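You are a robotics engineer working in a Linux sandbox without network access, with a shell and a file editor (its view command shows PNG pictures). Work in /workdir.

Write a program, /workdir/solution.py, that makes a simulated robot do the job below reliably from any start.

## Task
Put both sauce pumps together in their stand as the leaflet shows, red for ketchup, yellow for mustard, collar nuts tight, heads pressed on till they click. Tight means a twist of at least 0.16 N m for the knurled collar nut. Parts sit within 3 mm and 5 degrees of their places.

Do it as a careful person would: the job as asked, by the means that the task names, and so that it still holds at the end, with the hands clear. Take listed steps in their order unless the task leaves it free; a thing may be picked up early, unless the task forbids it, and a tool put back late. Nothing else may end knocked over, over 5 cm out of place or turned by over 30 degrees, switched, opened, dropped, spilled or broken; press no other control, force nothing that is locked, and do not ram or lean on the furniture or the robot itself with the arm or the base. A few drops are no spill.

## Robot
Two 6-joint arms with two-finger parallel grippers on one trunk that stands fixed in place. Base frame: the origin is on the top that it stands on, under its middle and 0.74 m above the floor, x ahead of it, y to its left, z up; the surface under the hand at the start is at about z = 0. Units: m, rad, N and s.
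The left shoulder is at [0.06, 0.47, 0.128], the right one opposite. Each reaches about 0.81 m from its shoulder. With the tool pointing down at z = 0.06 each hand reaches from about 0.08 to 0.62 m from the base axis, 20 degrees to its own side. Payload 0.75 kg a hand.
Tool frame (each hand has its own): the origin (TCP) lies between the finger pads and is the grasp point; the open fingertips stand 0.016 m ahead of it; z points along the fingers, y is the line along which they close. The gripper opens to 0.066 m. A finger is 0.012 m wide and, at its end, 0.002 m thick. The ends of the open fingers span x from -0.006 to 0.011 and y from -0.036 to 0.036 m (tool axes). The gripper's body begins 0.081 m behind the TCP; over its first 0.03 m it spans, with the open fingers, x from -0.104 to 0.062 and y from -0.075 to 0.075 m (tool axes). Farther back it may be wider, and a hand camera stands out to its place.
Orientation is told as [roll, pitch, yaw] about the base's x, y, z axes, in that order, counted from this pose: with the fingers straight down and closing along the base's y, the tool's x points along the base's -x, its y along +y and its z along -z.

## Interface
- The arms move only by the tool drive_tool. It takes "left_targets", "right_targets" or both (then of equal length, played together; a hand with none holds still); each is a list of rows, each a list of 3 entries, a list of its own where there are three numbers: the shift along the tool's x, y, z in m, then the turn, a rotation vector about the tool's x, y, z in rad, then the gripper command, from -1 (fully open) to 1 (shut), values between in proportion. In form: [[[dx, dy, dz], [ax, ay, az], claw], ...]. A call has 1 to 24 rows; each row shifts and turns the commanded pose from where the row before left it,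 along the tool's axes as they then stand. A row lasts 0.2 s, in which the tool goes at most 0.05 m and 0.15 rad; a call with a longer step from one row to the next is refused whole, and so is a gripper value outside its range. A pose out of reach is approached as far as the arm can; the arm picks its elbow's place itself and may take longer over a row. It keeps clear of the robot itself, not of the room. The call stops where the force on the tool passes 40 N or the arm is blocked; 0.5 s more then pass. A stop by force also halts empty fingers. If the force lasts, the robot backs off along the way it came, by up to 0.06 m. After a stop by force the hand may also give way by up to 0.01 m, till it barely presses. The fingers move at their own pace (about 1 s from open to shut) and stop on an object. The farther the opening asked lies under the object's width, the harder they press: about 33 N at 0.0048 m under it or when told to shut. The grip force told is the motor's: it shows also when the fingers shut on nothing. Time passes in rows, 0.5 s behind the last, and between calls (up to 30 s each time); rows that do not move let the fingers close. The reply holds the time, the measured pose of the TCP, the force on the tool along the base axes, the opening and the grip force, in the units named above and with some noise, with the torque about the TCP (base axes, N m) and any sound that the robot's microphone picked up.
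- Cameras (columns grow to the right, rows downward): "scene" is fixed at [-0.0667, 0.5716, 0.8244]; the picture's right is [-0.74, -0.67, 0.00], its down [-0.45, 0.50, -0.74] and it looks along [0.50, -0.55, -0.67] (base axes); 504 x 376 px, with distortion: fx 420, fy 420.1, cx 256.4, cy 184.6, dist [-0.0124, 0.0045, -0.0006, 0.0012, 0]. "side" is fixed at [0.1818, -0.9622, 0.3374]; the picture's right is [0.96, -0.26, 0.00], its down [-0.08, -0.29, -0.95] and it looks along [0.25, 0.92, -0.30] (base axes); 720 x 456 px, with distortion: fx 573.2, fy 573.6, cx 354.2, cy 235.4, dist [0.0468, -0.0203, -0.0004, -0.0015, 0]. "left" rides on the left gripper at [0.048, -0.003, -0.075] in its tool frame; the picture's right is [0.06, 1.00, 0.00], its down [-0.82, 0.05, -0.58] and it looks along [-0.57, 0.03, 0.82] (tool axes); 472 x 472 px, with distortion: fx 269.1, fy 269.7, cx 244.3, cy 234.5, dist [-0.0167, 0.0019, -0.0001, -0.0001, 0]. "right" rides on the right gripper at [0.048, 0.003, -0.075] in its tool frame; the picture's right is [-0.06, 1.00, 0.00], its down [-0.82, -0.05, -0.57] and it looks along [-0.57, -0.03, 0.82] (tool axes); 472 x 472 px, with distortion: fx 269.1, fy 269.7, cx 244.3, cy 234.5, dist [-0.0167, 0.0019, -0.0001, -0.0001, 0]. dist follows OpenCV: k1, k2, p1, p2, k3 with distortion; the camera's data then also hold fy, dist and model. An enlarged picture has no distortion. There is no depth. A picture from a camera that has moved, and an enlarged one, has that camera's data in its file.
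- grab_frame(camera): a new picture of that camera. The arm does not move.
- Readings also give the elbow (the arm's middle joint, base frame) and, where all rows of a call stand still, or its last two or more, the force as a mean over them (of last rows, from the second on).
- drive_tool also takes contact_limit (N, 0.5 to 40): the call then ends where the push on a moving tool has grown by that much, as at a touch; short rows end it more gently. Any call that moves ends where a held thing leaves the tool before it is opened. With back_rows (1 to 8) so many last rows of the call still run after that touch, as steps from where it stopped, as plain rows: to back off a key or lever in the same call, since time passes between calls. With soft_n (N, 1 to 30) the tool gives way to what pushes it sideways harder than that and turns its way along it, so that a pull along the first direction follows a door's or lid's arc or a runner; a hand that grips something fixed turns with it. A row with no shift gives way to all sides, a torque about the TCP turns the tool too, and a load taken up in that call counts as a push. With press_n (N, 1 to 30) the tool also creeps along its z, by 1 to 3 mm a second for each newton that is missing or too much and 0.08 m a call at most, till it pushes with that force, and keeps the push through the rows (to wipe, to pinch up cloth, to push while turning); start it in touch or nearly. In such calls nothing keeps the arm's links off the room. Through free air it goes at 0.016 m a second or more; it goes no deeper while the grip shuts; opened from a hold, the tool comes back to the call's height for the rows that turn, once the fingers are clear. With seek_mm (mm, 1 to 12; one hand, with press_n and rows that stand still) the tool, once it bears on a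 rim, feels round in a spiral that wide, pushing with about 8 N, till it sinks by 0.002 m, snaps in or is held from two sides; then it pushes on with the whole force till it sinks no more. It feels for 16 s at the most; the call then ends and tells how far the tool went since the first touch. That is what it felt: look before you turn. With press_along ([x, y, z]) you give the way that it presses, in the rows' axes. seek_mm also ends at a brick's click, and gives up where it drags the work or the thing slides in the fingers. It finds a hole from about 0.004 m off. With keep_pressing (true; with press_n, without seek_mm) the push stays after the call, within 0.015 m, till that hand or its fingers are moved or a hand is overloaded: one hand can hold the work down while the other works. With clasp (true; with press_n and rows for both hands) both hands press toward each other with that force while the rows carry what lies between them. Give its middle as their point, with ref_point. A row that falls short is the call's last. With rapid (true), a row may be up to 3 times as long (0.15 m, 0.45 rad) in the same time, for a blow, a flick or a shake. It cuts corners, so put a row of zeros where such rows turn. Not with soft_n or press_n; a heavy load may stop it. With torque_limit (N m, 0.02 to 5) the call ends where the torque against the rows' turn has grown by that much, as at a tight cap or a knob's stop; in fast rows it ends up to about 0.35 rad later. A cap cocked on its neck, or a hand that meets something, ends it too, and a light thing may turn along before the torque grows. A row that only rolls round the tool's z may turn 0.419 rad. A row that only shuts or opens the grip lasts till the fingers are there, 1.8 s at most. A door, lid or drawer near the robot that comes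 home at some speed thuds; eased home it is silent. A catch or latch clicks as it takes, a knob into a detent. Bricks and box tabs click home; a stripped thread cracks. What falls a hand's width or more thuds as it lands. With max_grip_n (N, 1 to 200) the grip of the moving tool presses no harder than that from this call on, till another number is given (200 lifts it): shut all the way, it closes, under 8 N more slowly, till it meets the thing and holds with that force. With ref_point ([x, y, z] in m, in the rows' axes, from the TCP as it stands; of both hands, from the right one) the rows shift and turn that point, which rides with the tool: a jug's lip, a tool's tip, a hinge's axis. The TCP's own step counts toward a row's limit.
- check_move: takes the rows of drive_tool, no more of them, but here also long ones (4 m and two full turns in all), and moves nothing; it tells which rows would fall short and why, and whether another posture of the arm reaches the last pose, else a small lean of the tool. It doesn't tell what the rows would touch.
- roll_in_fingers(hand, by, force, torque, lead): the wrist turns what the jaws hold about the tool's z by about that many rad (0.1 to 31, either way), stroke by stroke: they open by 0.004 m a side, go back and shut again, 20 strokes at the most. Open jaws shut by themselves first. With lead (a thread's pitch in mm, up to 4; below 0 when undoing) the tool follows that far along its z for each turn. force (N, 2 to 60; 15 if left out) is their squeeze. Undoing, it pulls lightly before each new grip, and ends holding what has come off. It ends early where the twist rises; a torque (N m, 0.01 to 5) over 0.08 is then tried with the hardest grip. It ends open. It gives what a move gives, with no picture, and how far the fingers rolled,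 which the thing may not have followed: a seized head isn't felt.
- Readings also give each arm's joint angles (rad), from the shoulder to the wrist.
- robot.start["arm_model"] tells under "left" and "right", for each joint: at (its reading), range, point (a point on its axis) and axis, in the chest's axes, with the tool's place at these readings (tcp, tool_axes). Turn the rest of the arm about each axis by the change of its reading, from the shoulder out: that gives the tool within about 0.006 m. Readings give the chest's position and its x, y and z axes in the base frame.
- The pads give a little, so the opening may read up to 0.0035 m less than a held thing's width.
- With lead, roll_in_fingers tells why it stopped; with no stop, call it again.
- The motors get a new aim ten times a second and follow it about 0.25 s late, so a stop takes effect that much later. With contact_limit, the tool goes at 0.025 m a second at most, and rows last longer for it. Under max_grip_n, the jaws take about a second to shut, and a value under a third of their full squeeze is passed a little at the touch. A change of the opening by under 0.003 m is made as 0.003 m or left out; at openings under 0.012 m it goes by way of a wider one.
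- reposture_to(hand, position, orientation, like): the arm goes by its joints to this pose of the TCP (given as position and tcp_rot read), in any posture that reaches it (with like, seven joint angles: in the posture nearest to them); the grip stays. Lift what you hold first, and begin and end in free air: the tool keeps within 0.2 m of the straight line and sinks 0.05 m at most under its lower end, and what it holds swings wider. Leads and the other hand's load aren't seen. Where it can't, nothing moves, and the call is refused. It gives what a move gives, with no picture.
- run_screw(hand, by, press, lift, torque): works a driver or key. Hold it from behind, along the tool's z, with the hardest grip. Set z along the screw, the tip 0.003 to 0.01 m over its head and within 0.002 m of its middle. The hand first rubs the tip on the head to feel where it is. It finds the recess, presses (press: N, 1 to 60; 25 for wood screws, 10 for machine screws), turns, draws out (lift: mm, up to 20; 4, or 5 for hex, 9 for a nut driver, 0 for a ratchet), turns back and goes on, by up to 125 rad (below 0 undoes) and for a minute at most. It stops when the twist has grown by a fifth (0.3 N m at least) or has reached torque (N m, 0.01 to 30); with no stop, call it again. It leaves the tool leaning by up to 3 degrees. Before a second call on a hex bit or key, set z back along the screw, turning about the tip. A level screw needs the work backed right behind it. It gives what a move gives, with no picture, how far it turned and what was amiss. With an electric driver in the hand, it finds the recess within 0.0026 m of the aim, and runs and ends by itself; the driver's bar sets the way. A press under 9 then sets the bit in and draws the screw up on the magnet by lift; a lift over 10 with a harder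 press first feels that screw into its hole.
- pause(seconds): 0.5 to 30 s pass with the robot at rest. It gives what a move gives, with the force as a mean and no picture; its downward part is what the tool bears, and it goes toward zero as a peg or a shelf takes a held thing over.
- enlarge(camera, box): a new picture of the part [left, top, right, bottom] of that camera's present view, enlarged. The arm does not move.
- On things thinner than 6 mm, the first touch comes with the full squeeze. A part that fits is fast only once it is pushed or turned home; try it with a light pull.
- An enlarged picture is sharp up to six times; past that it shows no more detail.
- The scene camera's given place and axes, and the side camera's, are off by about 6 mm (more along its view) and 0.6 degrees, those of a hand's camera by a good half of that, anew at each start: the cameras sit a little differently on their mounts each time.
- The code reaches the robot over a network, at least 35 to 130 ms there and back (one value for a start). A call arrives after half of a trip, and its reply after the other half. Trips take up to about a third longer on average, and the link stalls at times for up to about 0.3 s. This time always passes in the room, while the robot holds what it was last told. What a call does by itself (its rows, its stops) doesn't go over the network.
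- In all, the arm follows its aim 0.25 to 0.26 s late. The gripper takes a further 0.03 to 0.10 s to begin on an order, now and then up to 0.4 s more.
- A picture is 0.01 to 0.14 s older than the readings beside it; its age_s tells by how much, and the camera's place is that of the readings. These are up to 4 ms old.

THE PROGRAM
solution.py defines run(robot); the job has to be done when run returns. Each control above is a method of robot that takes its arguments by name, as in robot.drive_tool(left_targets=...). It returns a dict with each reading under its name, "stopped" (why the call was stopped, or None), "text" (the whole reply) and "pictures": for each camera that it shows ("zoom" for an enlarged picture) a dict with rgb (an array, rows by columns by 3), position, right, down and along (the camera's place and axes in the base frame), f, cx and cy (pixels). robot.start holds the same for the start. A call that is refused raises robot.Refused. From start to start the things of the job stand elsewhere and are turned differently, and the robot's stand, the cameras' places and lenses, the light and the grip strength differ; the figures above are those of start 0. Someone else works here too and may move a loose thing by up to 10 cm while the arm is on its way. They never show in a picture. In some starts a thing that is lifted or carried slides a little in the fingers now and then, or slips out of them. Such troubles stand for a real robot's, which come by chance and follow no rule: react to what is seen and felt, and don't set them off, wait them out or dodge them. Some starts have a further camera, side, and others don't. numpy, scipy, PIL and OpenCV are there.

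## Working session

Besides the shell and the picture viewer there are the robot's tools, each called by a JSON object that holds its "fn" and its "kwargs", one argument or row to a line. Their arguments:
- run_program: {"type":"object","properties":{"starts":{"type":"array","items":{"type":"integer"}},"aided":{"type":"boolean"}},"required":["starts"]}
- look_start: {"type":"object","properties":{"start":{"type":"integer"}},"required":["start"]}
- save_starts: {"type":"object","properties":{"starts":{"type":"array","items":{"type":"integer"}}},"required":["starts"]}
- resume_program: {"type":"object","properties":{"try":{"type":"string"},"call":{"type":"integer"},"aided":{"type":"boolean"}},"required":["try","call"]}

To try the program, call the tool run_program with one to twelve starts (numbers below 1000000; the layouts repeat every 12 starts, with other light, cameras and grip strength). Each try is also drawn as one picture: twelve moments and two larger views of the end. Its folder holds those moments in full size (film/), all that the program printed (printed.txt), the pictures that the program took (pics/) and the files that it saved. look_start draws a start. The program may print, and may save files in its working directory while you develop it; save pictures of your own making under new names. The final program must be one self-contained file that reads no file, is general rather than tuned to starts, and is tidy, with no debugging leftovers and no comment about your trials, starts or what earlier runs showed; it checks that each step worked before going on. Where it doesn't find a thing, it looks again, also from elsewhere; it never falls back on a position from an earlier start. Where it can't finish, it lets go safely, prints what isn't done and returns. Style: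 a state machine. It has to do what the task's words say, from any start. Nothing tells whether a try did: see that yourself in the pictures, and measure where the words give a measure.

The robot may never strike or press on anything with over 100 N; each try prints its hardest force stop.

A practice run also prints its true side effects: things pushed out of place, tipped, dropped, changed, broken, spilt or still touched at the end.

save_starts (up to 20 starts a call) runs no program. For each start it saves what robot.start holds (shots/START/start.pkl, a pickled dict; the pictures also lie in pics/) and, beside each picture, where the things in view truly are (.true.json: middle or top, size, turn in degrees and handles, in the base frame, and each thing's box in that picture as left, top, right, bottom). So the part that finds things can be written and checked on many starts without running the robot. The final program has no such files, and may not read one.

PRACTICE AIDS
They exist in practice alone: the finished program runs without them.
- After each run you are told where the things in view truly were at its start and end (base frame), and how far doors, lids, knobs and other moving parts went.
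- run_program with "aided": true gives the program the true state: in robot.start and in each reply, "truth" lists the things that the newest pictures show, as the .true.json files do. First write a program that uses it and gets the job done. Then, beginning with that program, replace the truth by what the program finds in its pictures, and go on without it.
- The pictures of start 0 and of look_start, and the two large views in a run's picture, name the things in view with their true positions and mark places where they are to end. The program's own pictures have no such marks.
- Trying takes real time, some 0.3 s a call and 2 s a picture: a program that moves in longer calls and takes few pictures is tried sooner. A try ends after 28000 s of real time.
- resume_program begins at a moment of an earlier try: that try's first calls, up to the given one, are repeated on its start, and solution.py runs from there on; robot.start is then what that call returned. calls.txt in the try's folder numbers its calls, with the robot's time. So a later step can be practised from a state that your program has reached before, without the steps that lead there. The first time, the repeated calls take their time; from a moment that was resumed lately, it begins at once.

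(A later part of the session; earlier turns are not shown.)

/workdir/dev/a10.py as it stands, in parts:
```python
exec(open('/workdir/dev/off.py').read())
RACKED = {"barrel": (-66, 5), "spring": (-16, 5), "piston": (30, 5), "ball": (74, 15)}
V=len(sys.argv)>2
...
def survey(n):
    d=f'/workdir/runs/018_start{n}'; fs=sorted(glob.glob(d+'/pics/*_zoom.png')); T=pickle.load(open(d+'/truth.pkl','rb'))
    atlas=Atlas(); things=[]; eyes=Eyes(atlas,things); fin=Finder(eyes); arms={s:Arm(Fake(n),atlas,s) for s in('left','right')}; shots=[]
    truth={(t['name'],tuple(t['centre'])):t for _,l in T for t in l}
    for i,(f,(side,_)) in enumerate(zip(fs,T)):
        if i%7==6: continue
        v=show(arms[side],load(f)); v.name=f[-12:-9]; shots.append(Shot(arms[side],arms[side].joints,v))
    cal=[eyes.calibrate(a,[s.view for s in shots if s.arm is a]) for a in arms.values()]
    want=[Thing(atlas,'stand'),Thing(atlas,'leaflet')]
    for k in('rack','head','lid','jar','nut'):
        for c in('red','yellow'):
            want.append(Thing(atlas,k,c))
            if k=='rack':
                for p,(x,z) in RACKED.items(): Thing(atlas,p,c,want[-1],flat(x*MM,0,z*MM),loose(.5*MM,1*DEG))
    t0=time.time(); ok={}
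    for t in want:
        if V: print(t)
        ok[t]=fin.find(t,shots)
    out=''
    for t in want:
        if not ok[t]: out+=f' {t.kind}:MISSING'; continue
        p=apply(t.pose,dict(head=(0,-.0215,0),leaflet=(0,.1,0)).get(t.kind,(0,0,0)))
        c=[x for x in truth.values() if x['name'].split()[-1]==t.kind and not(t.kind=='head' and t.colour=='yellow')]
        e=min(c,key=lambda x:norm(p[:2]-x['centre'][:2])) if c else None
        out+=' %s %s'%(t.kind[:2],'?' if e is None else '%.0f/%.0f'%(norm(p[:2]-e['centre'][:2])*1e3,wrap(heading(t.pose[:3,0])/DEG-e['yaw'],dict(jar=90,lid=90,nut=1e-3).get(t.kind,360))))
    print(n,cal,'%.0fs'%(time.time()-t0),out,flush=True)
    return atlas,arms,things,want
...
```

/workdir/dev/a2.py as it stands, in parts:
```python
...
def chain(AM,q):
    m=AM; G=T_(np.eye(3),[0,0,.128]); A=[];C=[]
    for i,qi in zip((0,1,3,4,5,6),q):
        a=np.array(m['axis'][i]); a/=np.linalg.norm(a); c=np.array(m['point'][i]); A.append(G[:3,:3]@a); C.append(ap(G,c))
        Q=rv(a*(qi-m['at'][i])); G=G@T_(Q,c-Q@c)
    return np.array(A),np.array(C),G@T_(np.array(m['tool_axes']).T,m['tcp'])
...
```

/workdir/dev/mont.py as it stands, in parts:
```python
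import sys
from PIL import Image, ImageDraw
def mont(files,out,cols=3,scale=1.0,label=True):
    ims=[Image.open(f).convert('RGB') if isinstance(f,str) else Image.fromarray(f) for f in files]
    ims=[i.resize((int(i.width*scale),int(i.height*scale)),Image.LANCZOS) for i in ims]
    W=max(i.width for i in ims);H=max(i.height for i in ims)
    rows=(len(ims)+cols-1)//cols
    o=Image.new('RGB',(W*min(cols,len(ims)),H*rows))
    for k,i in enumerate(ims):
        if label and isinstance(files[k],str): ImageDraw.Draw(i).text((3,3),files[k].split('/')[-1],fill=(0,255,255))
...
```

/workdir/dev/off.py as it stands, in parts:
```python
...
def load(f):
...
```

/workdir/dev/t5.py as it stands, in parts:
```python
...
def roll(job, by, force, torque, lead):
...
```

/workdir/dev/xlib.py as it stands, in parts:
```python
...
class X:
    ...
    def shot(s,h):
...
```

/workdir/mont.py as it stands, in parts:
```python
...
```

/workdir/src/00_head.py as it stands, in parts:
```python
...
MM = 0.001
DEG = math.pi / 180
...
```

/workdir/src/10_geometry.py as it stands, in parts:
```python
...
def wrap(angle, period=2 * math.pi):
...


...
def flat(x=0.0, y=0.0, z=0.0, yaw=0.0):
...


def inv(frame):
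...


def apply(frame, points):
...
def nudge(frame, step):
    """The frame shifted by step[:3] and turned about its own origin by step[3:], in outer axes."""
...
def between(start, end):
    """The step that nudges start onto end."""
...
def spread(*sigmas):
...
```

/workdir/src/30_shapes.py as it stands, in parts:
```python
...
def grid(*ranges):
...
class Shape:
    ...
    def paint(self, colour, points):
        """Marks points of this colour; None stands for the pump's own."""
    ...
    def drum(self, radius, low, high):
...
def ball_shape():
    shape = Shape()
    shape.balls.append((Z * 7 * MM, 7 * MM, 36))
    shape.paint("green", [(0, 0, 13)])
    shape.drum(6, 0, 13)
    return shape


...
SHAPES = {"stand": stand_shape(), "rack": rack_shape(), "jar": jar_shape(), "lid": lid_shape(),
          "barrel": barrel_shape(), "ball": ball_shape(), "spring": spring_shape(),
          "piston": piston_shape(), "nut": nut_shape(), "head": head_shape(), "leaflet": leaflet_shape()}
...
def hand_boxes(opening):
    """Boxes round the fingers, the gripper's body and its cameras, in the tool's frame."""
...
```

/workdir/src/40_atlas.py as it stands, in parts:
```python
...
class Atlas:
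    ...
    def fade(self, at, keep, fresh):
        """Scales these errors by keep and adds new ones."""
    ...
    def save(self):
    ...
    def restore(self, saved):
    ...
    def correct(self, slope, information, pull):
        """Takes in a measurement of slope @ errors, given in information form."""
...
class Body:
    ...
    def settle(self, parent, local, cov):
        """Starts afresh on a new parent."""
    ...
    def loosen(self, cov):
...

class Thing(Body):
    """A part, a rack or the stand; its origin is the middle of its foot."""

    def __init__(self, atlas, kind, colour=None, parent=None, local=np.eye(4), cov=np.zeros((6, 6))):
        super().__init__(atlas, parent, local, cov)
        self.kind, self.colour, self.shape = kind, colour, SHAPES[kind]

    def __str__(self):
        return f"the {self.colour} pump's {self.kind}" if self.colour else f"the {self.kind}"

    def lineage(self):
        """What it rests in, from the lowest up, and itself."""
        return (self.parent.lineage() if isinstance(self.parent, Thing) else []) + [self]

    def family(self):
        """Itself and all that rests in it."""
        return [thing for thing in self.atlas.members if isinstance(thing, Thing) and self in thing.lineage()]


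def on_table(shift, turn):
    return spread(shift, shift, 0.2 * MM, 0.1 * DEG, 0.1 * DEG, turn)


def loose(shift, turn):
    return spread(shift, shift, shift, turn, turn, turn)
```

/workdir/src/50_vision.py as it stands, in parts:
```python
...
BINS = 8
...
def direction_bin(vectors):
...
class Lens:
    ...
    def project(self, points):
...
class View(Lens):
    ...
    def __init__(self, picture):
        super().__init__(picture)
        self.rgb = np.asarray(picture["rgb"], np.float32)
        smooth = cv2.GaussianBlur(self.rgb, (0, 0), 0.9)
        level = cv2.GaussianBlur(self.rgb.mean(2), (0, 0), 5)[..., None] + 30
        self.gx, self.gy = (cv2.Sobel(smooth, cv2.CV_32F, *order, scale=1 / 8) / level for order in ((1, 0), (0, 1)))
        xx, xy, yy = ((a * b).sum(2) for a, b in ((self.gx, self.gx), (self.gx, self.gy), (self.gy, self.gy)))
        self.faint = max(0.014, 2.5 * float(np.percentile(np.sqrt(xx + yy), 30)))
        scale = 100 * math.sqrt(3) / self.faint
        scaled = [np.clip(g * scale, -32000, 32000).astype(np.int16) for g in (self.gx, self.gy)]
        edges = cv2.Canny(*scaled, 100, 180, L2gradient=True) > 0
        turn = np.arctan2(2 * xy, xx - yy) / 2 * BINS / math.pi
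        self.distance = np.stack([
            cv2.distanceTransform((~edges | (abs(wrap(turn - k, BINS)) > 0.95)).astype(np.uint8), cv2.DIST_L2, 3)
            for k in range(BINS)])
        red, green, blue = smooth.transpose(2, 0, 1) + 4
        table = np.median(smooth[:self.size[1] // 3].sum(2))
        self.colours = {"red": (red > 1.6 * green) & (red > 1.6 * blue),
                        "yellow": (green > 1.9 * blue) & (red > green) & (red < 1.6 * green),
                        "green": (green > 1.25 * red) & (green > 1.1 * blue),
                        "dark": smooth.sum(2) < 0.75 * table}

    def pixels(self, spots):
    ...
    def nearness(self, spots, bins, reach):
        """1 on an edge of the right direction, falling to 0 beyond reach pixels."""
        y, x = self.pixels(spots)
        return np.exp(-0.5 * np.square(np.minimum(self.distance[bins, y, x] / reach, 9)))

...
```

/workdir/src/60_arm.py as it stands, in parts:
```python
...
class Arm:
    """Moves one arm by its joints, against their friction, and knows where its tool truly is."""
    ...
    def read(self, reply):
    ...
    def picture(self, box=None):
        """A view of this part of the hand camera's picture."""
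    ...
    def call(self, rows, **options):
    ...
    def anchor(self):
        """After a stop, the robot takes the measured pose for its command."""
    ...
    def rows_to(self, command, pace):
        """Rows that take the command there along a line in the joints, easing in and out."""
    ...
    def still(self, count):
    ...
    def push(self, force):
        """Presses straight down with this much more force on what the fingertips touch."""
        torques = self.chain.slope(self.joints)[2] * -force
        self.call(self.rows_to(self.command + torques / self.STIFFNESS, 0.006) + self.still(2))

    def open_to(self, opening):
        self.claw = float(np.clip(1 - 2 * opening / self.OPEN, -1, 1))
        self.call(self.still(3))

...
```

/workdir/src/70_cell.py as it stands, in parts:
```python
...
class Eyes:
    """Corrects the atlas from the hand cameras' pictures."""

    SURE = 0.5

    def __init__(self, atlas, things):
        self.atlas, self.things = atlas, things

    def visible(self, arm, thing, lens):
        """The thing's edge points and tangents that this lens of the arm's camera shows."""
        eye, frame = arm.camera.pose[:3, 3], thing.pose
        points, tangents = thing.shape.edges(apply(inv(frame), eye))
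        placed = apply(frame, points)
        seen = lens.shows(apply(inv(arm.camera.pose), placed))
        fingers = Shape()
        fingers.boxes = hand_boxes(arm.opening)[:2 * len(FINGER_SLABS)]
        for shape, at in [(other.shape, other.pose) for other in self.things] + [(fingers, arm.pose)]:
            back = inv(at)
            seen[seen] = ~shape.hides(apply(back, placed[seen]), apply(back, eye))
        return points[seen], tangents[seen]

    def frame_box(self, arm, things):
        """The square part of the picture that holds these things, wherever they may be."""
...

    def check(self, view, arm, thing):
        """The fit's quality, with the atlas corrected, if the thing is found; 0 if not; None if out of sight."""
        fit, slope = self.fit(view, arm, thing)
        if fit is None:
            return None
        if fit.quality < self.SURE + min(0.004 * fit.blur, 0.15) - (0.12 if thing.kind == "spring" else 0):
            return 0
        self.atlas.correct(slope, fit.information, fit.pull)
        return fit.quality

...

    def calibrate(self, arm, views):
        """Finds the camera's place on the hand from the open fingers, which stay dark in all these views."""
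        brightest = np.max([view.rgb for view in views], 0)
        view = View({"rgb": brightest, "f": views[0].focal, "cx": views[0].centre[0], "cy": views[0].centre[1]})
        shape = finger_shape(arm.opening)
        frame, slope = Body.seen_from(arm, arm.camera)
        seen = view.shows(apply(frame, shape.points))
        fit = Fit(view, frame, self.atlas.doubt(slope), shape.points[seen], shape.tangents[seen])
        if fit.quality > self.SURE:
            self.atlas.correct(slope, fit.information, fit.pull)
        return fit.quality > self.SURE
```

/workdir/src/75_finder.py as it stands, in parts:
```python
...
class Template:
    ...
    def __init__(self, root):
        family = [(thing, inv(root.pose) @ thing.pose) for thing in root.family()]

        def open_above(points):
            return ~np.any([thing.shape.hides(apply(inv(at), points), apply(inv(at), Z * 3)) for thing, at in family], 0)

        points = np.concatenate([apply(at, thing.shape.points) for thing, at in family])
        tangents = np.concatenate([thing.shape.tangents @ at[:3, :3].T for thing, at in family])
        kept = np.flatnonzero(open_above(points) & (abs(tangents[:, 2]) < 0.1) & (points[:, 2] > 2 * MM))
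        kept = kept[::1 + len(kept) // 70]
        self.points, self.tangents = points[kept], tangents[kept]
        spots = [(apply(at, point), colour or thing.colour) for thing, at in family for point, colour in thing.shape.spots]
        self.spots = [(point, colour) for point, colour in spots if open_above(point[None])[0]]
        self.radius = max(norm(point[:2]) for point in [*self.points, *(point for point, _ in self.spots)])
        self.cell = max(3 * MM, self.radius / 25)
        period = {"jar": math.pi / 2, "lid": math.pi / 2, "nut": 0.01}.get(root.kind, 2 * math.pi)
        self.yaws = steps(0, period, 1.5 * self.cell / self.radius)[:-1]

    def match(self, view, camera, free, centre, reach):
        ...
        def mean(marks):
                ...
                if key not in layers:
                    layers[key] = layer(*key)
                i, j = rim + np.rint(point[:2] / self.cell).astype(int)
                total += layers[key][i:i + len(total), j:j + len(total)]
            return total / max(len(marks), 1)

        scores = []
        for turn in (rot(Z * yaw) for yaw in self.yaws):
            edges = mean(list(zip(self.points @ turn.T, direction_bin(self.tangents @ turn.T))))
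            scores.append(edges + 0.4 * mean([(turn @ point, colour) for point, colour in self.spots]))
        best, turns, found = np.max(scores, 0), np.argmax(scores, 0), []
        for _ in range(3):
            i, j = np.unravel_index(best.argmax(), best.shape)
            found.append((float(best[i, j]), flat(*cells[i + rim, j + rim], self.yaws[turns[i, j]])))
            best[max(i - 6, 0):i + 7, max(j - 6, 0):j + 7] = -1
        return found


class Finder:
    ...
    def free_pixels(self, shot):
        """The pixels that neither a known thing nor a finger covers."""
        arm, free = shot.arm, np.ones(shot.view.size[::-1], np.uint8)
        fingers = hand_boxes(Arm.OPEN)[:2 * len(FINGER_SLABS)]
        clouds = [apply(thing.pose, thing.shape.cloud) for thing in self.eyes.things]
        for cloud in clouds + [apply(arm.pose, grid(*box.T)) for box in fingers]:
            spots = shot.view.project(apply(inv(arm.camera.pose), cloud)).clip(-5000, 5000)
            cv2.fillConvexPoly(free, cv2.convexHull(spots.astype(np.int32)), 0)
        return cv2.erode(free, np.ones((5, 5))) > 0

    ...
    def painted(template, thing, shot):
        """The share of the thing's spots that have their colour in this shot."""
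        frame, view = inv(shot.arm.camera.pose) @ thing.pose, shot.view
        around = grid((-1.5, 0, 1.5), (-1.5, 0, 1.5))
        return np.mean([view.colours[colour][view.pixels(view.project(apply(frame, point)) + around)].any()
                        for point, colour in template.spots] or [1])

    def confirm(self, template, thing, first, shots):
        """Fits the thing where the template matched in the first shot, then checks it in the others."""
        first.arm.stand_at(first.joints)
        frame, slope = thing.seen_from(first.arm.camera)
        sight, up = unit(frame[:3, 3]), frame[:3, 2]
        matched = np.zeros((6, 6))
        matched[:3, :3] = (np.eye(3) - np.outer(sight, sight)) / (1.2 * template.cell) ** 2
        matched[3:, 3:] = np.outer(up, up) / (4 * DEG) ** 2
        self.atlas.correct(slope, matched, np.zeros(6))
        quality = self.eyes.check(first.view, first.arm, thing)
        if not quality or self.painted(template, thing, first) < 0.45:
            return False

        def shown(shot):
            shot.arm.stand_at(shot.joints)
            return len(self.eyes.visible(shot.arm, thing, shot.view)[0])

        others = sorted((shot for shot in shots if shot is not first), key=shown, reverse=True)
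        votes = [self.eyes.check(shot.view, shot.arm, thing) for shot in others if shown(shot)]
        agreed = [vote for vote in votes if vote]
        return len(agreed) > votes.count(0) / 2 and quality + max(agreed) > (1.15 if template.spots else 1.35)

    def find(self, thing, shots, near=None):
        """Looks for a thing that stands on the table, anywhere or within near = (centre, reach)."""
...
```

```bash
cd /workdir && (timeout 500 python3 dev/a10.py 2 v > /tmp/o2.txt & timeout 500 python3 dev/a10.py 7 v > /tmp/o7.txt; wait); grep -A28 "yellow pump's jar" /tmp/o2.txt | head -50; echo; grep -A14 "the leaflet" /tmp/o7.txt; grep -A24 "yellow pump's jar" /tmp/o7.txt; tail -n1 /tmp/o2.txt /tmp/o7.txt
```

```text
the yellow pump's jar
  guesses [(0.35, '025', [-0.13, 0.315]), (0.35, '025', [-0.13, 0.243]), (0.35, '007', [-0.128, -0.343]), (0.33, '023', [-0.104, 0.058]), (0.33, '007', [-0.131, -0.01])]
      025 jar n183 q0.30 b4 s0.5
      025 jar n198 q0.30 b3 s0.4
      007 jar n183 q0.25 b4 s0.3
      023 jar n175 q0.33 b3 s0.6
      007 jar n210 q0.29 b2 s0.5
      007 jar n198 q0.28 b3 s0.4
      025 jar n183 q0.41 b4 s0.6
      028 jar n153 q0.29 b4 s0.3
      032 jar n184 q0.58 b2 s1.3
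      002 jar n198 q0.64 b1 s4.6
      010 jar n198 q0.55 b1 s2.4
      030 jar n202 q0.61 b1 s2.4
      005 jar n41 q0.67 b1 s1.2
      005 jar n184 q0.54 b3 s0.8
      023 jar n194 q0.16 b1 s2.3
      028 jar n194 q0.23 b1 s2.3
      010 jar n184 q0.27 b1 s0.3
      002 jar n104 q0.11 b2 s1.4
      007 jar n72 q0.08 b1 s1.6
      021 jar n25 q0.02 b1 s0.1
the red pump's nut
  guesses [(0.59, '021', [0.326, 0.137]), (0.56, '012', [0.328, -0.554]), (0.55, '023', [0.328, 0.139]), (0.51, '005', [0.326, 0.136]), (0.49, '010', [0.325, 0.137])]
      021 nut n92 q0.88 b3 s0.3
      005 nut n92 q0.96 b1 s0.3
      010 nut n92 q0.93 b1 s0.1
      023 nut n92 q0.87 b1 s0.5
      032 nut n76 q0.91 b2 s0.3

the leaflet
  guesses [(0.33, '026', [-0.282, 0.004]), (0.32, '026', [-0.292, -0.089]), (0.28, '024', [0.509, -0.446]), (0.28, '026', [-0.303, -0.254]), (0.27, '024', [0.489, -0.374])]
      026 leaflet n274 q0.50 b11 s7.2
      026 leaflet n298 q0.46 b10 s7.2
      024 leaflet n316 q0.31 b6 s1.0
      026 leaflet n261 q0.26 b8 s2.8
      024 leaflet n316 q0.28 b7 s0.7
      007 leaflet n101 q0.72 b21 s3.4
      015 leaflet n242 q0.34 b22 s1.1
      015 leaflet n172 q0.62 b17 s1.2
      007 leaflet n115 q0.41 b22 s0.8
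      005 leaflet n316 q0.47 b7 s1.0
the red pump's rack
  guesses [(0.73, '002', [0.449, 0.004]), (0.65, '012', [0.461, -0.36]), (0.64, '015', [0.461, -0.357]), (0.55, '021', [0.441, 0.01]), (0.51, '012', [0.472, -0.212])]
      002 rack n129 q0.83 b3 s0.7
the yellow pump's jar
  guesses [(0.35, '007', [-0.129, -0.347]), (0.34, '007', [-0.129, -0.218]), (0.33, '026', [-0.129, 0.246]), (0.33, '007', [-0.129, -0.146]), (0.32, '026', [-0.129, 0.318])]
      007 jar n185 q0.26 b4 s0.6
      007 jar n198 q0.26 b3 s0.5
      026 jar n210 q0.29 b3 s0.7
      007 jar n198 q0.27 b3 s0.4
      026 jar n183 q0.37 b4 s0.7
      034 jar n183 q0.59 b2 s3.4
      002 jar n198 q0.61 b1 s4.8
      010 jar n198 q0.59 b1 s3.1
      031 jar n194 q0.63 b1 s0.9
      021 jar n15 q0.71 b1 s1.5
      024 jar n144 q0.32 b3 s0.4
      010 jar n136 q0.33 b4 s0.2
      010 jar n139 q0.34 b3 s0.3
      026 jar n183 q0.41 b4 s0.9
the red pump's nut
  guesses [(0.59, '015', [0.454, -0.522]), (0.57, '024', [0.325, 0.122]), (0.55, '021', [0.327, 0.122]), (0.55, '005', [0.326, 0.122]), (0.53, '029', [0.325, 0.123])]
      015 nut n92 q0.91 b3 s0.5
      029 nut n92 q0.71 b1 s0.4
      024 nut n88 q0.76 b1 s0.3
the yellow pump's nut
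  guesses [(0.56, '024', [0.325, 0.122]), (0.55, '021', [0.327, 0.122]), (0.54, '029', [0.325, 0.123]), (0.54, '005', [0.326, 0.122]), (0.51, '010', [0.324, 0.122])]
      024 nut n92 q0.79 b3 s1.0
      005 nut n92 q0.92 b1 s0.1
==> /tmp/o2.txt <==
2 [True, True] 28s  st 1/0 le ? ra ? ra ? he 3/2 he ? li 3/-0 li 4/1 ja 2/0 jar:MISSING nu 3/0 nu 2/-0

==> /tmp/o7.txt <==
7 [True, True] 28s  st 3/-0 leaflet:MISSING ra ? ra ? he 2/4 he ? li 2/-1 li 4/-1 ja 3/-0 jar:MISSING nu 5/0 nu 1/-0
```

```bash
cd /workdir && ls runs/018_start7/pics | head -40 && python3 mont.py v/a.png 5 0.7 runs/018_start7/pics/*_zoom.png
```

```text
000_left.json
000_left.png
000_right.json
000_right.png
000_scene.json
000_scene.png
000_side.json
000_side.png
002_zoom.json
002_zoom.png
005_zoom.json
005_zoom.png
007_zoom.json
007_zoom.png
010_zoom.json
010_zoom.png
012_zoom.json
012_zoom.png
015_zoom.json
015_zoom.png
017_zoom.json
017_zoom.png
021_zoom.json
021_zoom.png
024_zoom.json
024_zoom.png
026_zoom.json
026_zoom.png
029_zoom.json
029_zoom.png
031_zoom.json
031_zoom.png
034_zoom.json
034_zoom.png
036_zoom.json
036_zoom.png
```

View /workdir/v/a.png

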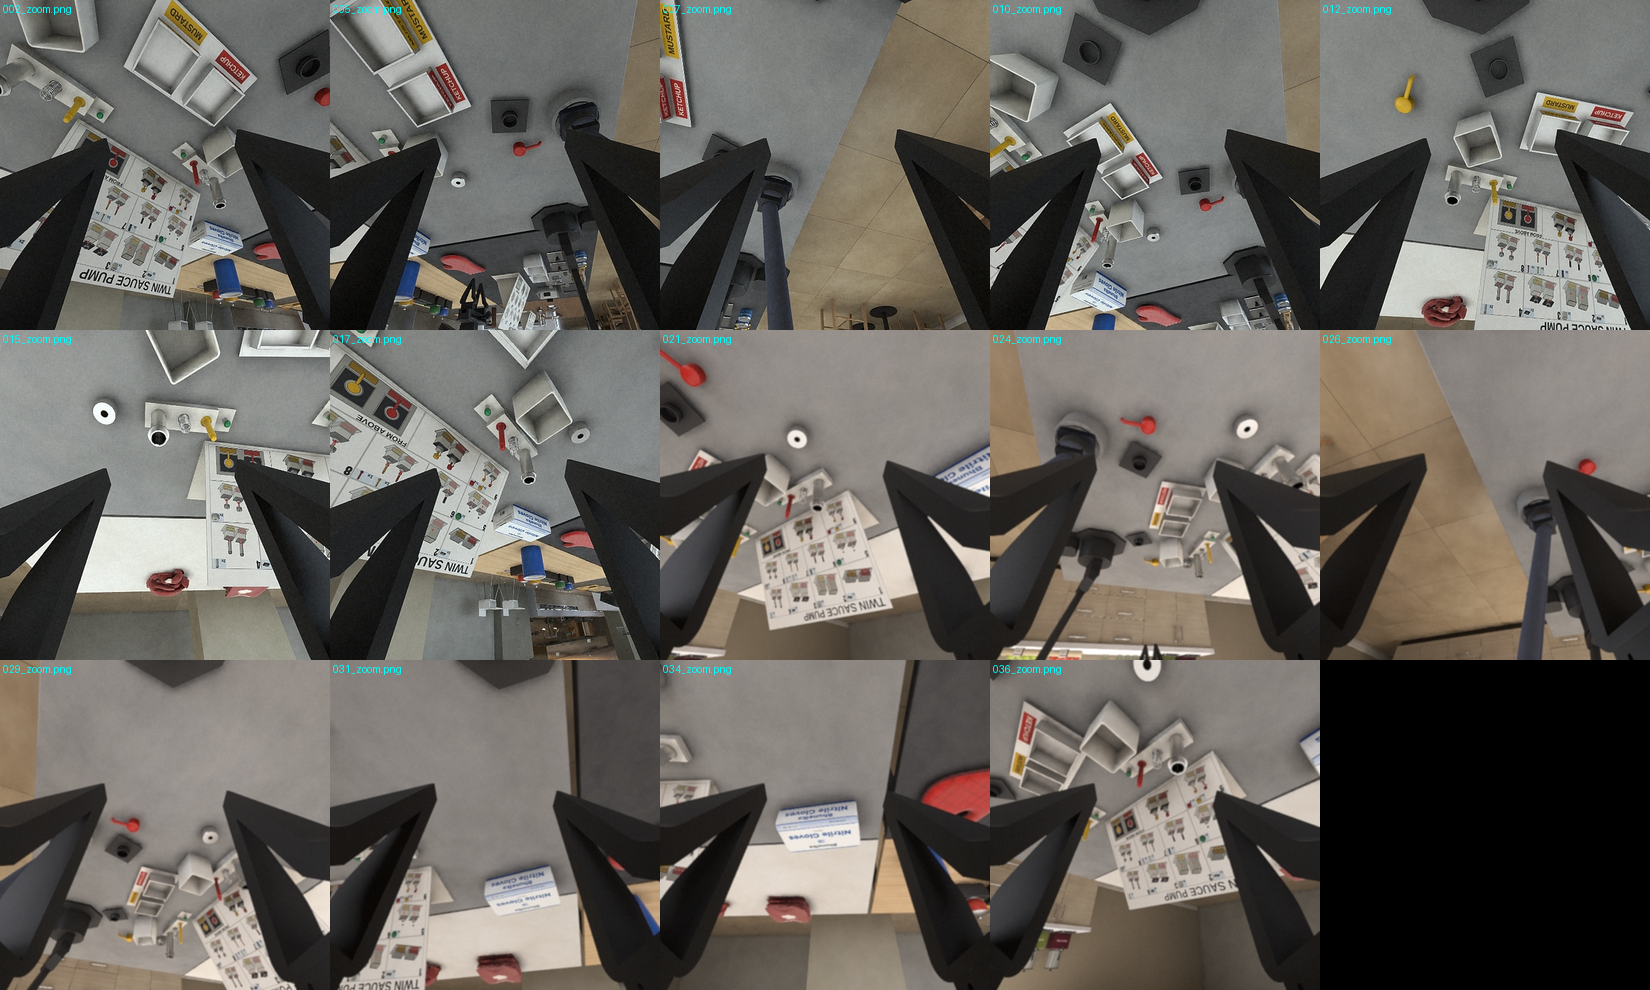

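```bash
cd /workdir && cat > /tmp/a.py <<'E'
import pickle,numpy as np
for run in ('015_start0','016_start0'):
    M,DR=pickle.load(open(f'runs/{run}/moves.pkl','rb'))
    for c,k,a,r in M[:14]:
        if k=='roll_in_fingers' or run[2]=='6' or c>220:
            print(run[:3],c,k[:5],r['t'],r['right_position'],r['right_tcp_rot'],r['right_grip_width'],r['right_force'],r['right_joint angles'][-1], [l for l in r['text'].split('\n') if not l.startswith(('left','right','chest','t:'))] if k[0]=='r' else '')
E
python3 /tmp/a.py; grep drive runs/016_start0/log.txt | head -8; ls runs/015_start0 runs/015_start0/film; tail -5 runs/015_start0/calls.txt
```

```text
015 221 roll_ 354.4 [0.3951, -0.1988, 0.1256] [0.019, -0.035, -1.817] 0.0657 [3.4, 2.8, 2.6] 2.522 ['fingers rolled: 4.433', 'strokes: 5']
015 223 roll_ 391.2 [0.394, -0.2001, 0.121] [0.014, -0.042, -1.815] 0.0657 [5.5, 5.2, 2.6] 2.519 ['fingers rolled: 6.301', 'strokes: 3']
015 225 roll_ 436.4 [0.3936, -0.1976, 0.1221] [0.005, -0.035, -1.796] 0.0657 [0.1, 0.5, 0.7] 2.498 ['fingers rolled: 6.301', 'strokes: 3']
015 227 roll_ 500.5 [0.3947, -0.1986, 0.132] [-0.028, 0.002, -0.141] 0.0659 [-1.2, -0.7, -1.3] 0.833 ['fingers rolled: 2.705', 'strokes: 3', 'stopped: the twist at the wrist rose to the torque asked for']
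016 230 drive 502.0 [0.3925, -0.1976, 0.1271] [-0.031, -0.044, -0.134] 0.0659 [7.6, 6.5, 0.5] 0.86 
016 231 drive 503.0 [0.3926, -0.1976, 0.1258] [-0.031, -0.044, -0.143] 0.0659 [1.2, 1.3, 3.2] 0.869 
016 232 drive 504.0 [0.3912, -0.1965, 0.1227] [-0.041, -0.044, -0.134] 0.0659 [0.0, -0.5, 1.3] 0.869 
016 233 drive 505.0 [0.3915, -0.1974, 0.1225] [-0.044, -0.044, -0.132] 0.0659 [0.9, 1.6, 1.2] 0.866 
016 234 drive 506.7 [0.3915, -0.1975, 0.1224] [-0.044, -0.044, -0.132] 0.0441 [0.6, 1.4, 0.4] 0.866 
016 235 drive 507.9 [0.3915, -0.1976, 0.1224] [-0.044, -0.041, -0.134] 0.0441 [-1.5, -1.2, 0.8] 0.866 
016 236 drive 509.1 [0.3913, -0.1976, 0.1224] [-0.044, -0.042, -0.15] 0.0441 [0.3, 0.0, 0.9] 0.883 
016 237 drive 510.3 [0.3911, -0.1976, 0.1224] [-0.044, -0.042, -0.157] 0.0441 [-1.5, -1.4, 0.5] 0.89 
016 238 drive 511.5 [0.3912, -0.1977, 0.1224] [-0.043, -0.042, -0.162] 0.0441 [-2.1, -1.8, 0.0] 0.894 
016 239 drive 512.6 [0.3913, -0.1978, 0.1224] [-0.042, -0.042, -0.166] 0.0441 [-2.4, -0.6, 0.4] 0.897 
016 240 drive 513.8 [0.3915, -0.1976, 0.1224] [-0.04, -0.044, -0.178] 0.0441 [-0.6, -1.8, -0.2] 0.909 
016 241 drive 515.0 [0.3915, -0.1976, 0.1224] [-0.04, -0.044, -0.18] 0.0441 [0.3, 0.2, 0.8] 0.911 
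016 242 drive 516.2 [0.3915, -0.1976, 0.1224] [-0.04, -0.044, -0.183] 0.0441 [1.2, 0.2, -0.2] 0.915 
016 244 drive 517.5 [0.3915, -0.1976, 0.1224] [-0.04, -0.044, -0.183] 0.0441 [0.2, 0.0, 1.2] 0.915 
    c230 r drive [ 23 -10  46 -38 -53  31] miss [-2 -8 -3  1  1 -6] lag [ -4  35 -31  -7  15  -4] xyz [ 0.7 -0.   4.3]
    c231 r drive [ 2  8  3 -1 -1  6] miss [-2 -6 -1  1 -2  3] lag [ -5   9 -31  -6  13   1] xyz [ 0.8 -0.   2.9]
    c232 r drive [ 2  6  1 -1  2 -3] miss [ 5  0  1 -6 -2  3] lag [  1  11 -30 -12   9   6] xyz [-0.6  1.  -0.3]
    c233 r drive [-3 -1  0  0  1 -3] miss [ 2  1  0 -2  1  0] lag [  3  17 -30 -12  10   6] xyz [-0.3  0.1 -0.5]
    c244 r drive [0 0 0 0 0 0] miss [ 0  0  1  1  0 -1] lag [  3  16 -29 -10  10   5] xyz [-0.5 -0.  -0.1]
    c246 r drive [   1  -36 -201    0  237   -2] miss [ 2  3  3 -2 -6  0] lag [  4  37 -14 -14   2   6] xyz [ 0.3  0.9 -1.9]
    c248 r drive [-569 -801  816    2  -19 -729] miss [ 10   2  12  11 -10  11] lag [ 16  17 -16  -5  -2  16] xyz [-1.1  4.  -4.2]
    c252 r drive [-229  268  290  -15 -565 -531] miss [ 4 -7 -1  8  7  4] lag [ 16   1 -20   2   9  17] xyz [-0.4  2.1  1.8]
runs/015_start0:
calls.txt
ck_0228.pkl
film
film.png
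log.txt
moves.pkl
pics
printed.txt
solution.py

runs/015_start0/film:
00_156s.png
01_165s.png
02_186s.png
03_201s.png
04_212s.png
05_237s.png
06_250s.png
07_279s.png
08_354s.png
09_391s.png
10_500s.png
11_501s.png
224 391.3 s enlarge
225 436.4 s roll_in_fingers
226 436.4 s enlarge
227 500.5 s roll_in_fingers
228 500.6 s enlarge
```

```bash
cd /workdir && free -g
python3 - <<'E'
import pickle
M,DR=pickle.load(open('/workdir/runs/015_start0/moves.pkl','rb'))
for c,k,a,r in M:
    if k[0]=='r': print(c,a,[x for x in r if not x.startswith(('left','right'))], r.get('fingers rolled'))
M,DR=pickle.load(open('/workdir/runs/017_start0/moves.pkl','rb'))
for c,k,a,r in M[-14:]: print(c,{x:y for x,y in r.items() if not x.startswith(('left','right','chest','text'))}, r['right_position'], r['right_force'], r.get('right_mean force'))
E
```

```text
               total        used        free      shared  buff/cache   available
Mem:               3           0           3           0           0           3
Swap:              0           0           0
221 {'hand': 'right', 'by': 6.3, 'force': 15, 'torque': 0.25, 'lead': 3} ['stopped', 'text', 't', 'chest position', 'chest axes', 'fingers rolled', 'strokes'] 4.433
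223 {'hand': 'right', 'by': 6.3, 'force': 15, 'torque': 0.25, 'lead': 3} ['stopped', 'text', 't', 'chest position', 'chest axes', 'fingers rolled', 'strokes'] 6.301
225 {'hand': 'right', 'by': 6.3, 'force': 15, 'torque': 0.25, 'lead': 3} ['stopped', 'text', 't', 'chest position', 'chest axes', 'fingers rolled', 'strokes'] 6.301
227 {'hand': 'right', 'by': 6.3, 'force': 15, 'torque': 0.25, 'lead': 3} ['stopped', 'text', 't', 'chest position', 'chest axes', 'fingers rolled', 'strokes'] 2.705
293 {'stopped': None, 't': 571.8} [0.3959, -0.196, 0.2001] [6.7, 6.2, 3.3] None
294 {'stopped': None, 't': 572.8} [0.3958, -0.1961, 0.2001] [6.7, 6.0, 5.6] None
295 {'stopped': None, 't': 573.8} [0.3957, -0.1961, 0.2002] [7.2, 5.7, 3.2] None
297 {'stopped': None, 't': 575.1} [0.3957, -0.1962, 0.2001] [6.4, 6.0, 4.2] [6.76, 5.58, 3.87]
299 {'stopped': None, 't': 576.5} [0.3949, -0.1968, 0.1998] [7.1, 5.2, 7.4] [6.35, 6.27, 7.29]
301 {'stopped': None, 't': 577.8} [0.3949, -0.1969, 0.1998] [3.7, 2.2, 6.2] [3.08, 2.77, 6.54]
303 {'stopped': None, 't': 579.1} [0.3948, -0.197, 0.1997] [1.9, 2.0, 10.7] [3.01, 2.32, 10.96]
305 {'stopped': None, 't': 580.5} [0.3946, -0.1972, 0.199] [3.9, 3.5, 14.9] [4.6, 3.43, 15.24]
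307 {'stopped': None, 't': 581.8} [0.3945, -0.1973, 0.1987] [2.7, 2.0, 15.8] [2.57, 2.67, 16.33]
309 {'stopped': None, 't': 583.1} [0.3942, -0.1976, 0.1977] [1.8, 1.3, 17.9] [0.71, 0.73, 16.93]
311 {'stopped': None, 't': 584.4, 'heard': 'snap'} [0.3943, -0.1974, 0.1934] [1.4, 0.8, 17.1] [0.73, 1.03, 17.29]
313 {'stopped': None, 't': 585.8} [0.3941, -0.1973, 0.1937] [7.2, 7.1, 2.8] None
314 {'stopped': None, 't': 587.4} [0.3948, -0.1966, 0.234] [-5.8, -5.4, -4.1] None
315 {'stopped': None, 't': 589.4} [0.3949, -0.1965, 0.2342] [-4.2, -3.5, -2.2] [-4.38, -4.11, -3.11]
```

```bash
cd /workdir && cp -r src /tmp/src_ctx3 && python3 - <<'E'
import re
def sub(f,a,b,n=1):
    s=open(f).read(); assert a in s,(f,a); open(f,'w').write(s.replace(a,b) if n==0 else s.replace(a,b,n))
# shapes
sub('src/30_shapes.py','''    shape.balls.append((Z * 7 * MM, 7 * MM, 36))
    shape.paint("green", [(0, 0, 13)])
    shape.drum(6, 0, 13)''','''    shape.balls.append((np.zeros(3), 7 * MM, 36))
    shape.paint("green", [(0, 0, 6)])
    shape.drum(6, -7, 6)''')
# vision: less memory
sub('src/50_vision.py','''        self.rgb = np.asarray(picture["rgb"], np.float32)
        smooth = cv2.GaussianBlur(self.rgb, (0, 0), 0.9)
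        level = cv2.GaussianBlur(self.rgb.mean(2), (0, 0), 5)[..., None] + 30''','''        self.rgb = np.asarray(picture["rgb"], np.uint8)
        smooth = cv2.GaussianBlur(self.rgb.astype(np.float32), (0, 0), 0.9)
        level = cv2.GaussianBlur(smooth.mean(2), (0, 0), 5)[..., None] + 30''')
sub('src/50_vision.py','''        self.distance = np.stack([
            cv2.distanceTransform((~edges | (abs(wrap(turn - k, BINS)) > 0.95)).astype(np.uint8), cv2.DIST_L2, 3)
            for k in range(BINS)])''','''        blanks = [(~edges | (abs(wrap(turn - k, BINS)) > 0.95)).astype(np.uint8) for k in range(BINS)]
        self.distance = np.minimum([cv2.distanceTransform(blank, cv2.DIST_L2, 3) for blank in blanks], 999).astype(np.float16)''')
sub('src/50_vision.py','np.minimum(self.distance[bins, y, x] / reach, 9)','np.minimum(self.distance[bins, y, x].astype(np.float32) / reach, 9)')
# atlas
s=open('src/40_atlas.py').read()
i=s.index('class Thing(Body):')
s=s[:i]+'''class Thing(Body):
    """A part, a rack, the stand or the leaflet; its origin is the middle of its foot (of a ball, its centre)."""

    def __init__(self, atlas, kind, colour=None):
        super().__init__(atlas, None, np.eye(4), np.zeros((6, 6)))
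        self.kind, self.colour, self.shape = kind, colour, SHAPES[kind]
        self.home, self.play, self.firm = None, None, False

    def __str__(self):
        return f"the {self.colour} pump's {self.kind}" if self.colour else f"the {self.kind}"

    def lineage(self):
        """What it rests in, from the lowest up, and itself."""
        return (self.parent.lineage() if isinstance(self.parent, Thing) else []) + [self]

    def family(self):
        """Itself and all that rests in it."""
        return [thing for thing in self.atlas.members if isinstance(thing, Thing) and self in thing.lineage()]

    def rest_in(self, parent, home, play):
        """Puts it in a seat, where it has this much play."""
        self.home, self.play = home, play
        self.settle(parent, home, play)

    def shake(self, keep=0.6):
        """After a touch it may have slid on the table, or within its play."""
        if self.parent is None:
            self.loosen(sliding(1 * MM, 0.5 * DEG))
        else:
            self.local = nudge(self.home, keep * between(self.home, self.local))
            self.atlas.fade(self.at, keep, self.play * (1 - keep ** 2))


def sliding(shift, turn):
    return spread(shift, shift, 0, 0, 0, turn)


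def on_table(shift, turn):
    return spread(shift, shift, 0.2 * MM, 0.1 * DEG, 0.1 * DEG, turn)


def loose(shift, turn):
    return spread(shift, shift, shift, turn, turn, turn)
'''
open('src/40_atlas.py','w').write(s)
# arm
sub('src/60_arm.py','''    def open_to(self, opening):''','''    def roll(self, angle, twist):
        """Screws what lies between the open fingers; tells how far they rolled and whether the twist was reached."""
        self.call(self.still(1), max_grip_n=200)
        lead = math.copysign(3, angle)
        self.read(self.robot.roll_in_fingers(hand=self.side, by=angle, force=15, torque=twist, lead=lead))
        self.anchor()
        rolled, text = self.reply.get("fingers rolled", 0.0), self.reply["text"]
        self.open_to(self.OPEN)
        return rolled, "rose to the torque" in text

    def open_to(self, opening):''')
sub('src/60_arm.py','''on what the fingertips touch."""
        torques = self.chain.slope(self.joints)[2] * -force
        self.call(self.rows_to(self.command + torques / self.STIFFNESS, 0.006) + self.still(2))''','''on what the fingertips touch; gives the force read."""
        torques = self.chain.slope(self.joints)[2] * -force
        self.call(self.rows_to(self.command + torques / self.STIFFNESS, 0.006) + self.still(2))
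        return self.reply.get(self.side + "_mean force", self.reply[self.side + "_force"])[2]''')
# eyes
s=open('src/70_cell.py').read()
i=s.index('    def check(self, view'); j=s.index('    def calibrate')
s=s[:i]+'''    def sure(self, fit, thing):
        return fit.quality > self.SURE + min(0.004 * fit.blur, 0.15) - (0.12 if thing.kind == "spring" else 0)

    def check(self, view, arm, thing, shifty=False):
        """The fit's quality, with the atlas corrected, if the thing is found; 0 if not; None if out of sight.

        A shifty thing that fits badly is also sought a little way off."""
        fit, slope = self.fit(view, arm, thing)
        if fit is None:
            return None
        if shifty and fit.quality < self.GOOD:
            saved = self.atlas.save()
            thing.loosen(loose(4 * MM, 6 * DEG) if thing.parent else sliding(8 * MM, 6 * DEG))
            wider, _ = self.fit(view, arm, thing)
            if wider is not None and wider.quality > fit.quality + 0.08 and self.sure(wider, thing):
                fit = wider
            else:
                self.atlas.restore(saved)
        if not self.sure(fit, thing):
            return 0
        self.atlas.correct(slope, fit.information, fit.pull)
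        return fit.quality

    def look(self, arm, things, frame=None):
        """Checks the things in one picture, enlarged round those in frame."""
        view = arm.picture(frame and self.frame_box(arm, frame))
        return {thing: self.check(view, arm, thing, shifty=not thing.firm) for thing in things}

'''+s[j:]
s=s.replace('    SURE = 0.5\n','    SURE, GOOD = 0.5, 0.78\n')
open('src/70_eyes.py','w').write(s)
import os; os.remove('src/70_cell.py')
# finder
sub('src/75_finder.py','''        kept = kept[::1 + len(kept) // 70]
        self.points, self.tangents = points[kept], tangents[kept]
''','''        kept = kept[::1 + len(kept) // 70]
        self.points, self.tangents = points[kept], tangents[kept]
        along = abs(self.tangents[:, 0]) > abs(self.tangents[:, 1])
        self.groups = [group for group in (along, ~along) if group.any()]
''')
sub('src/75_finder.py','''            edges = mean(list(zip(self.points @ turn.T, direction_bin(self.tangents @ turn.T))))
            scores.append(edges + 0.4 * mean(''','''            sides = [mean(list(zip(self.points[group] @ turn.T, direction_bin(self.tangents[group] @ turn.T))))
                     for group in self.groups]
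            edges = 0.75 * np.min(sides, 0) + 0.25 * np.max(sides, 0)
            scores.append(edges + 0.5 * mean(''')
sub('src/75_finder.py','''        """The share of the thing's spots that have their colour in this shot."""
        frame, view = inv(shot.arm.camera.pose) @ thing.pose, shot.view
        around = grid((-1.5, 0, 1.5), (-1.5, 0, 1.5))
        return np.mean([view.colours[colour][view.pixels(view.project(apply(frame, point)) + around)].any()
                        for point, colour in template.spots] or [1])''','''        """Whether each of the thing's colours shows at about half of its spots or more."""
        frame, view, shown = inv(shot.arm.camera.pose) @ thing.pose, shot.view, {}
        for point, colour in template.spots:
            around = view.project(apply(frame, point)) + grid((-1.5, 0, 1.5), (-1.5, 0, 1.5))
            shown.setdefault(colour, []).append(view.colours[colour][view.pixels(around)].any())
        return all(np.mean(spots) > 0.39 for spots in shown.values())''')
sub('src/75_finder.py','self.painted(template, thing, first) < 0.45','not self.painted(template, thing, first)')
sub('src/75_finder.py','hand_boxes(Arm.OPEN)','hand_boxes(arm.opening)')
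sub('dev/a10.py','"ball": (74, 15)','"ball": (74, 22)')
sub('dev/a10.py',"Thing(atlas,p,c,want[-1],flat(x*MM,0,z*MM),loose(.5*MM,1*DEG))","Thing(atlas,p,c).rest_in(want[-1],flat(x*MM,0,z*MM),loose(.5*MM,1*DEG))")
sub('dev/a10.py',"        ok[t]=fin.find(t,shots)\n","        ok[t]=fin.find(t,shots)\n    for t in want:\n        if not ok[t]: ok[t]=fin.find(t,shots); print('retry',t,ok[t])\n")
E
(timeout 550 python3 dev/a10.py 0,1,2,3,4,5 > /tmp/o2.txt 2>&1 & timeout 550 python3 dev/a10.py 6,7,8,9,10,11 > /tmp/o7.txt 2>&1; wait); cat /tmp/o2.txt /tmp/o7.txt
```

```text
0 [True, True] 28s  st 4/1 le ? ra ? ra ? he 6/2 he ? li 4/0 li 5/0 ja 5/1 ja 4/0 nu 6/-0 nu 3/0
retry the yellow pump's nut False
1 [True, True] 30s  st 5/-0 le ? ra ? ra ? he 5/2 he ? li 4/-0 li 2/-1 ja 6/-1 ja 5/-2 nu 6/-0 nut:MISSING
retry the yellow pump's jar False
2 [True, True] 30s  st 1/0 le ? ra ? ra ? he 3/3 he ? li 2/1 li 1/-0 ja 1/-0 jar:MISSING nu 1/-0 nu 2/-0
3 [True, True] 29s  st 3/-1 le ? ra ? ra ? he 8/-1 he ? li 3/-1 li 9/-1 ja 2/-1 ja 5/-1 nu 2/-0 nu 7/-0
retry the yellow pump's nut False
4 [True, True] 33s  st 2/-1 le ? ra ? ra ? he 4/2 he ? li 3/-1 li 5/-1 ja 5/-0 ja 4/-1 nu 5/0 nut:MISSING
5 [True, True] 29s  st 8/1 le ? ra ? ra ? he 3/4 he ? li 4/0 li 8/1 ja 6/1 ja 11/1 nu 5/0 nu 12/-0
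retry the yellow pump's jar False
6 [True, True] 29s  st 8/1 le ? ra ? ra ? he 6/3 he ? li 6/0 li 7/1 ja 8/0 jar:MISSING nu 6/0 nu 8/0
7 [True, True] 28s  st 3/-0 le ? ra ? ra ? he 2/4 he ? li 3/-1 li 3/-1 ja 3/-0 ja 1/1 nu 1/-0 nu 4/0
retry the yellow pump's jar False
8 [True, True] 29s  st 3/0 le ? ra ? ra ? he 5/0 he ? li 4/0 li 5/0 ja 3/1 jar:MISSING nu 5/0 nu 2/-0
9 [True, True] 29s  st 5/0 le ? ra ? ra ? he 6/2 he ? li 2/1 li 4/1 ja 5/1 ja 5/1 nu 4/0 nu 8/0
10 [True, True] 29s  st 4/-0 le ? ra ? ra ? he 3/3 he ? li 4/0 li 4/-0 ja 4/-1 ja 2/0 nu 2/-0 nu 4/0
retry the yellow pump's jar False
11 [True, True] 32s  st 8/1 le ? ra ? ra ? he 5/3 he ? li 9/0 li 8/1 ja 10/0 jar:MISSING nu 7/0 nu 11/-0
```

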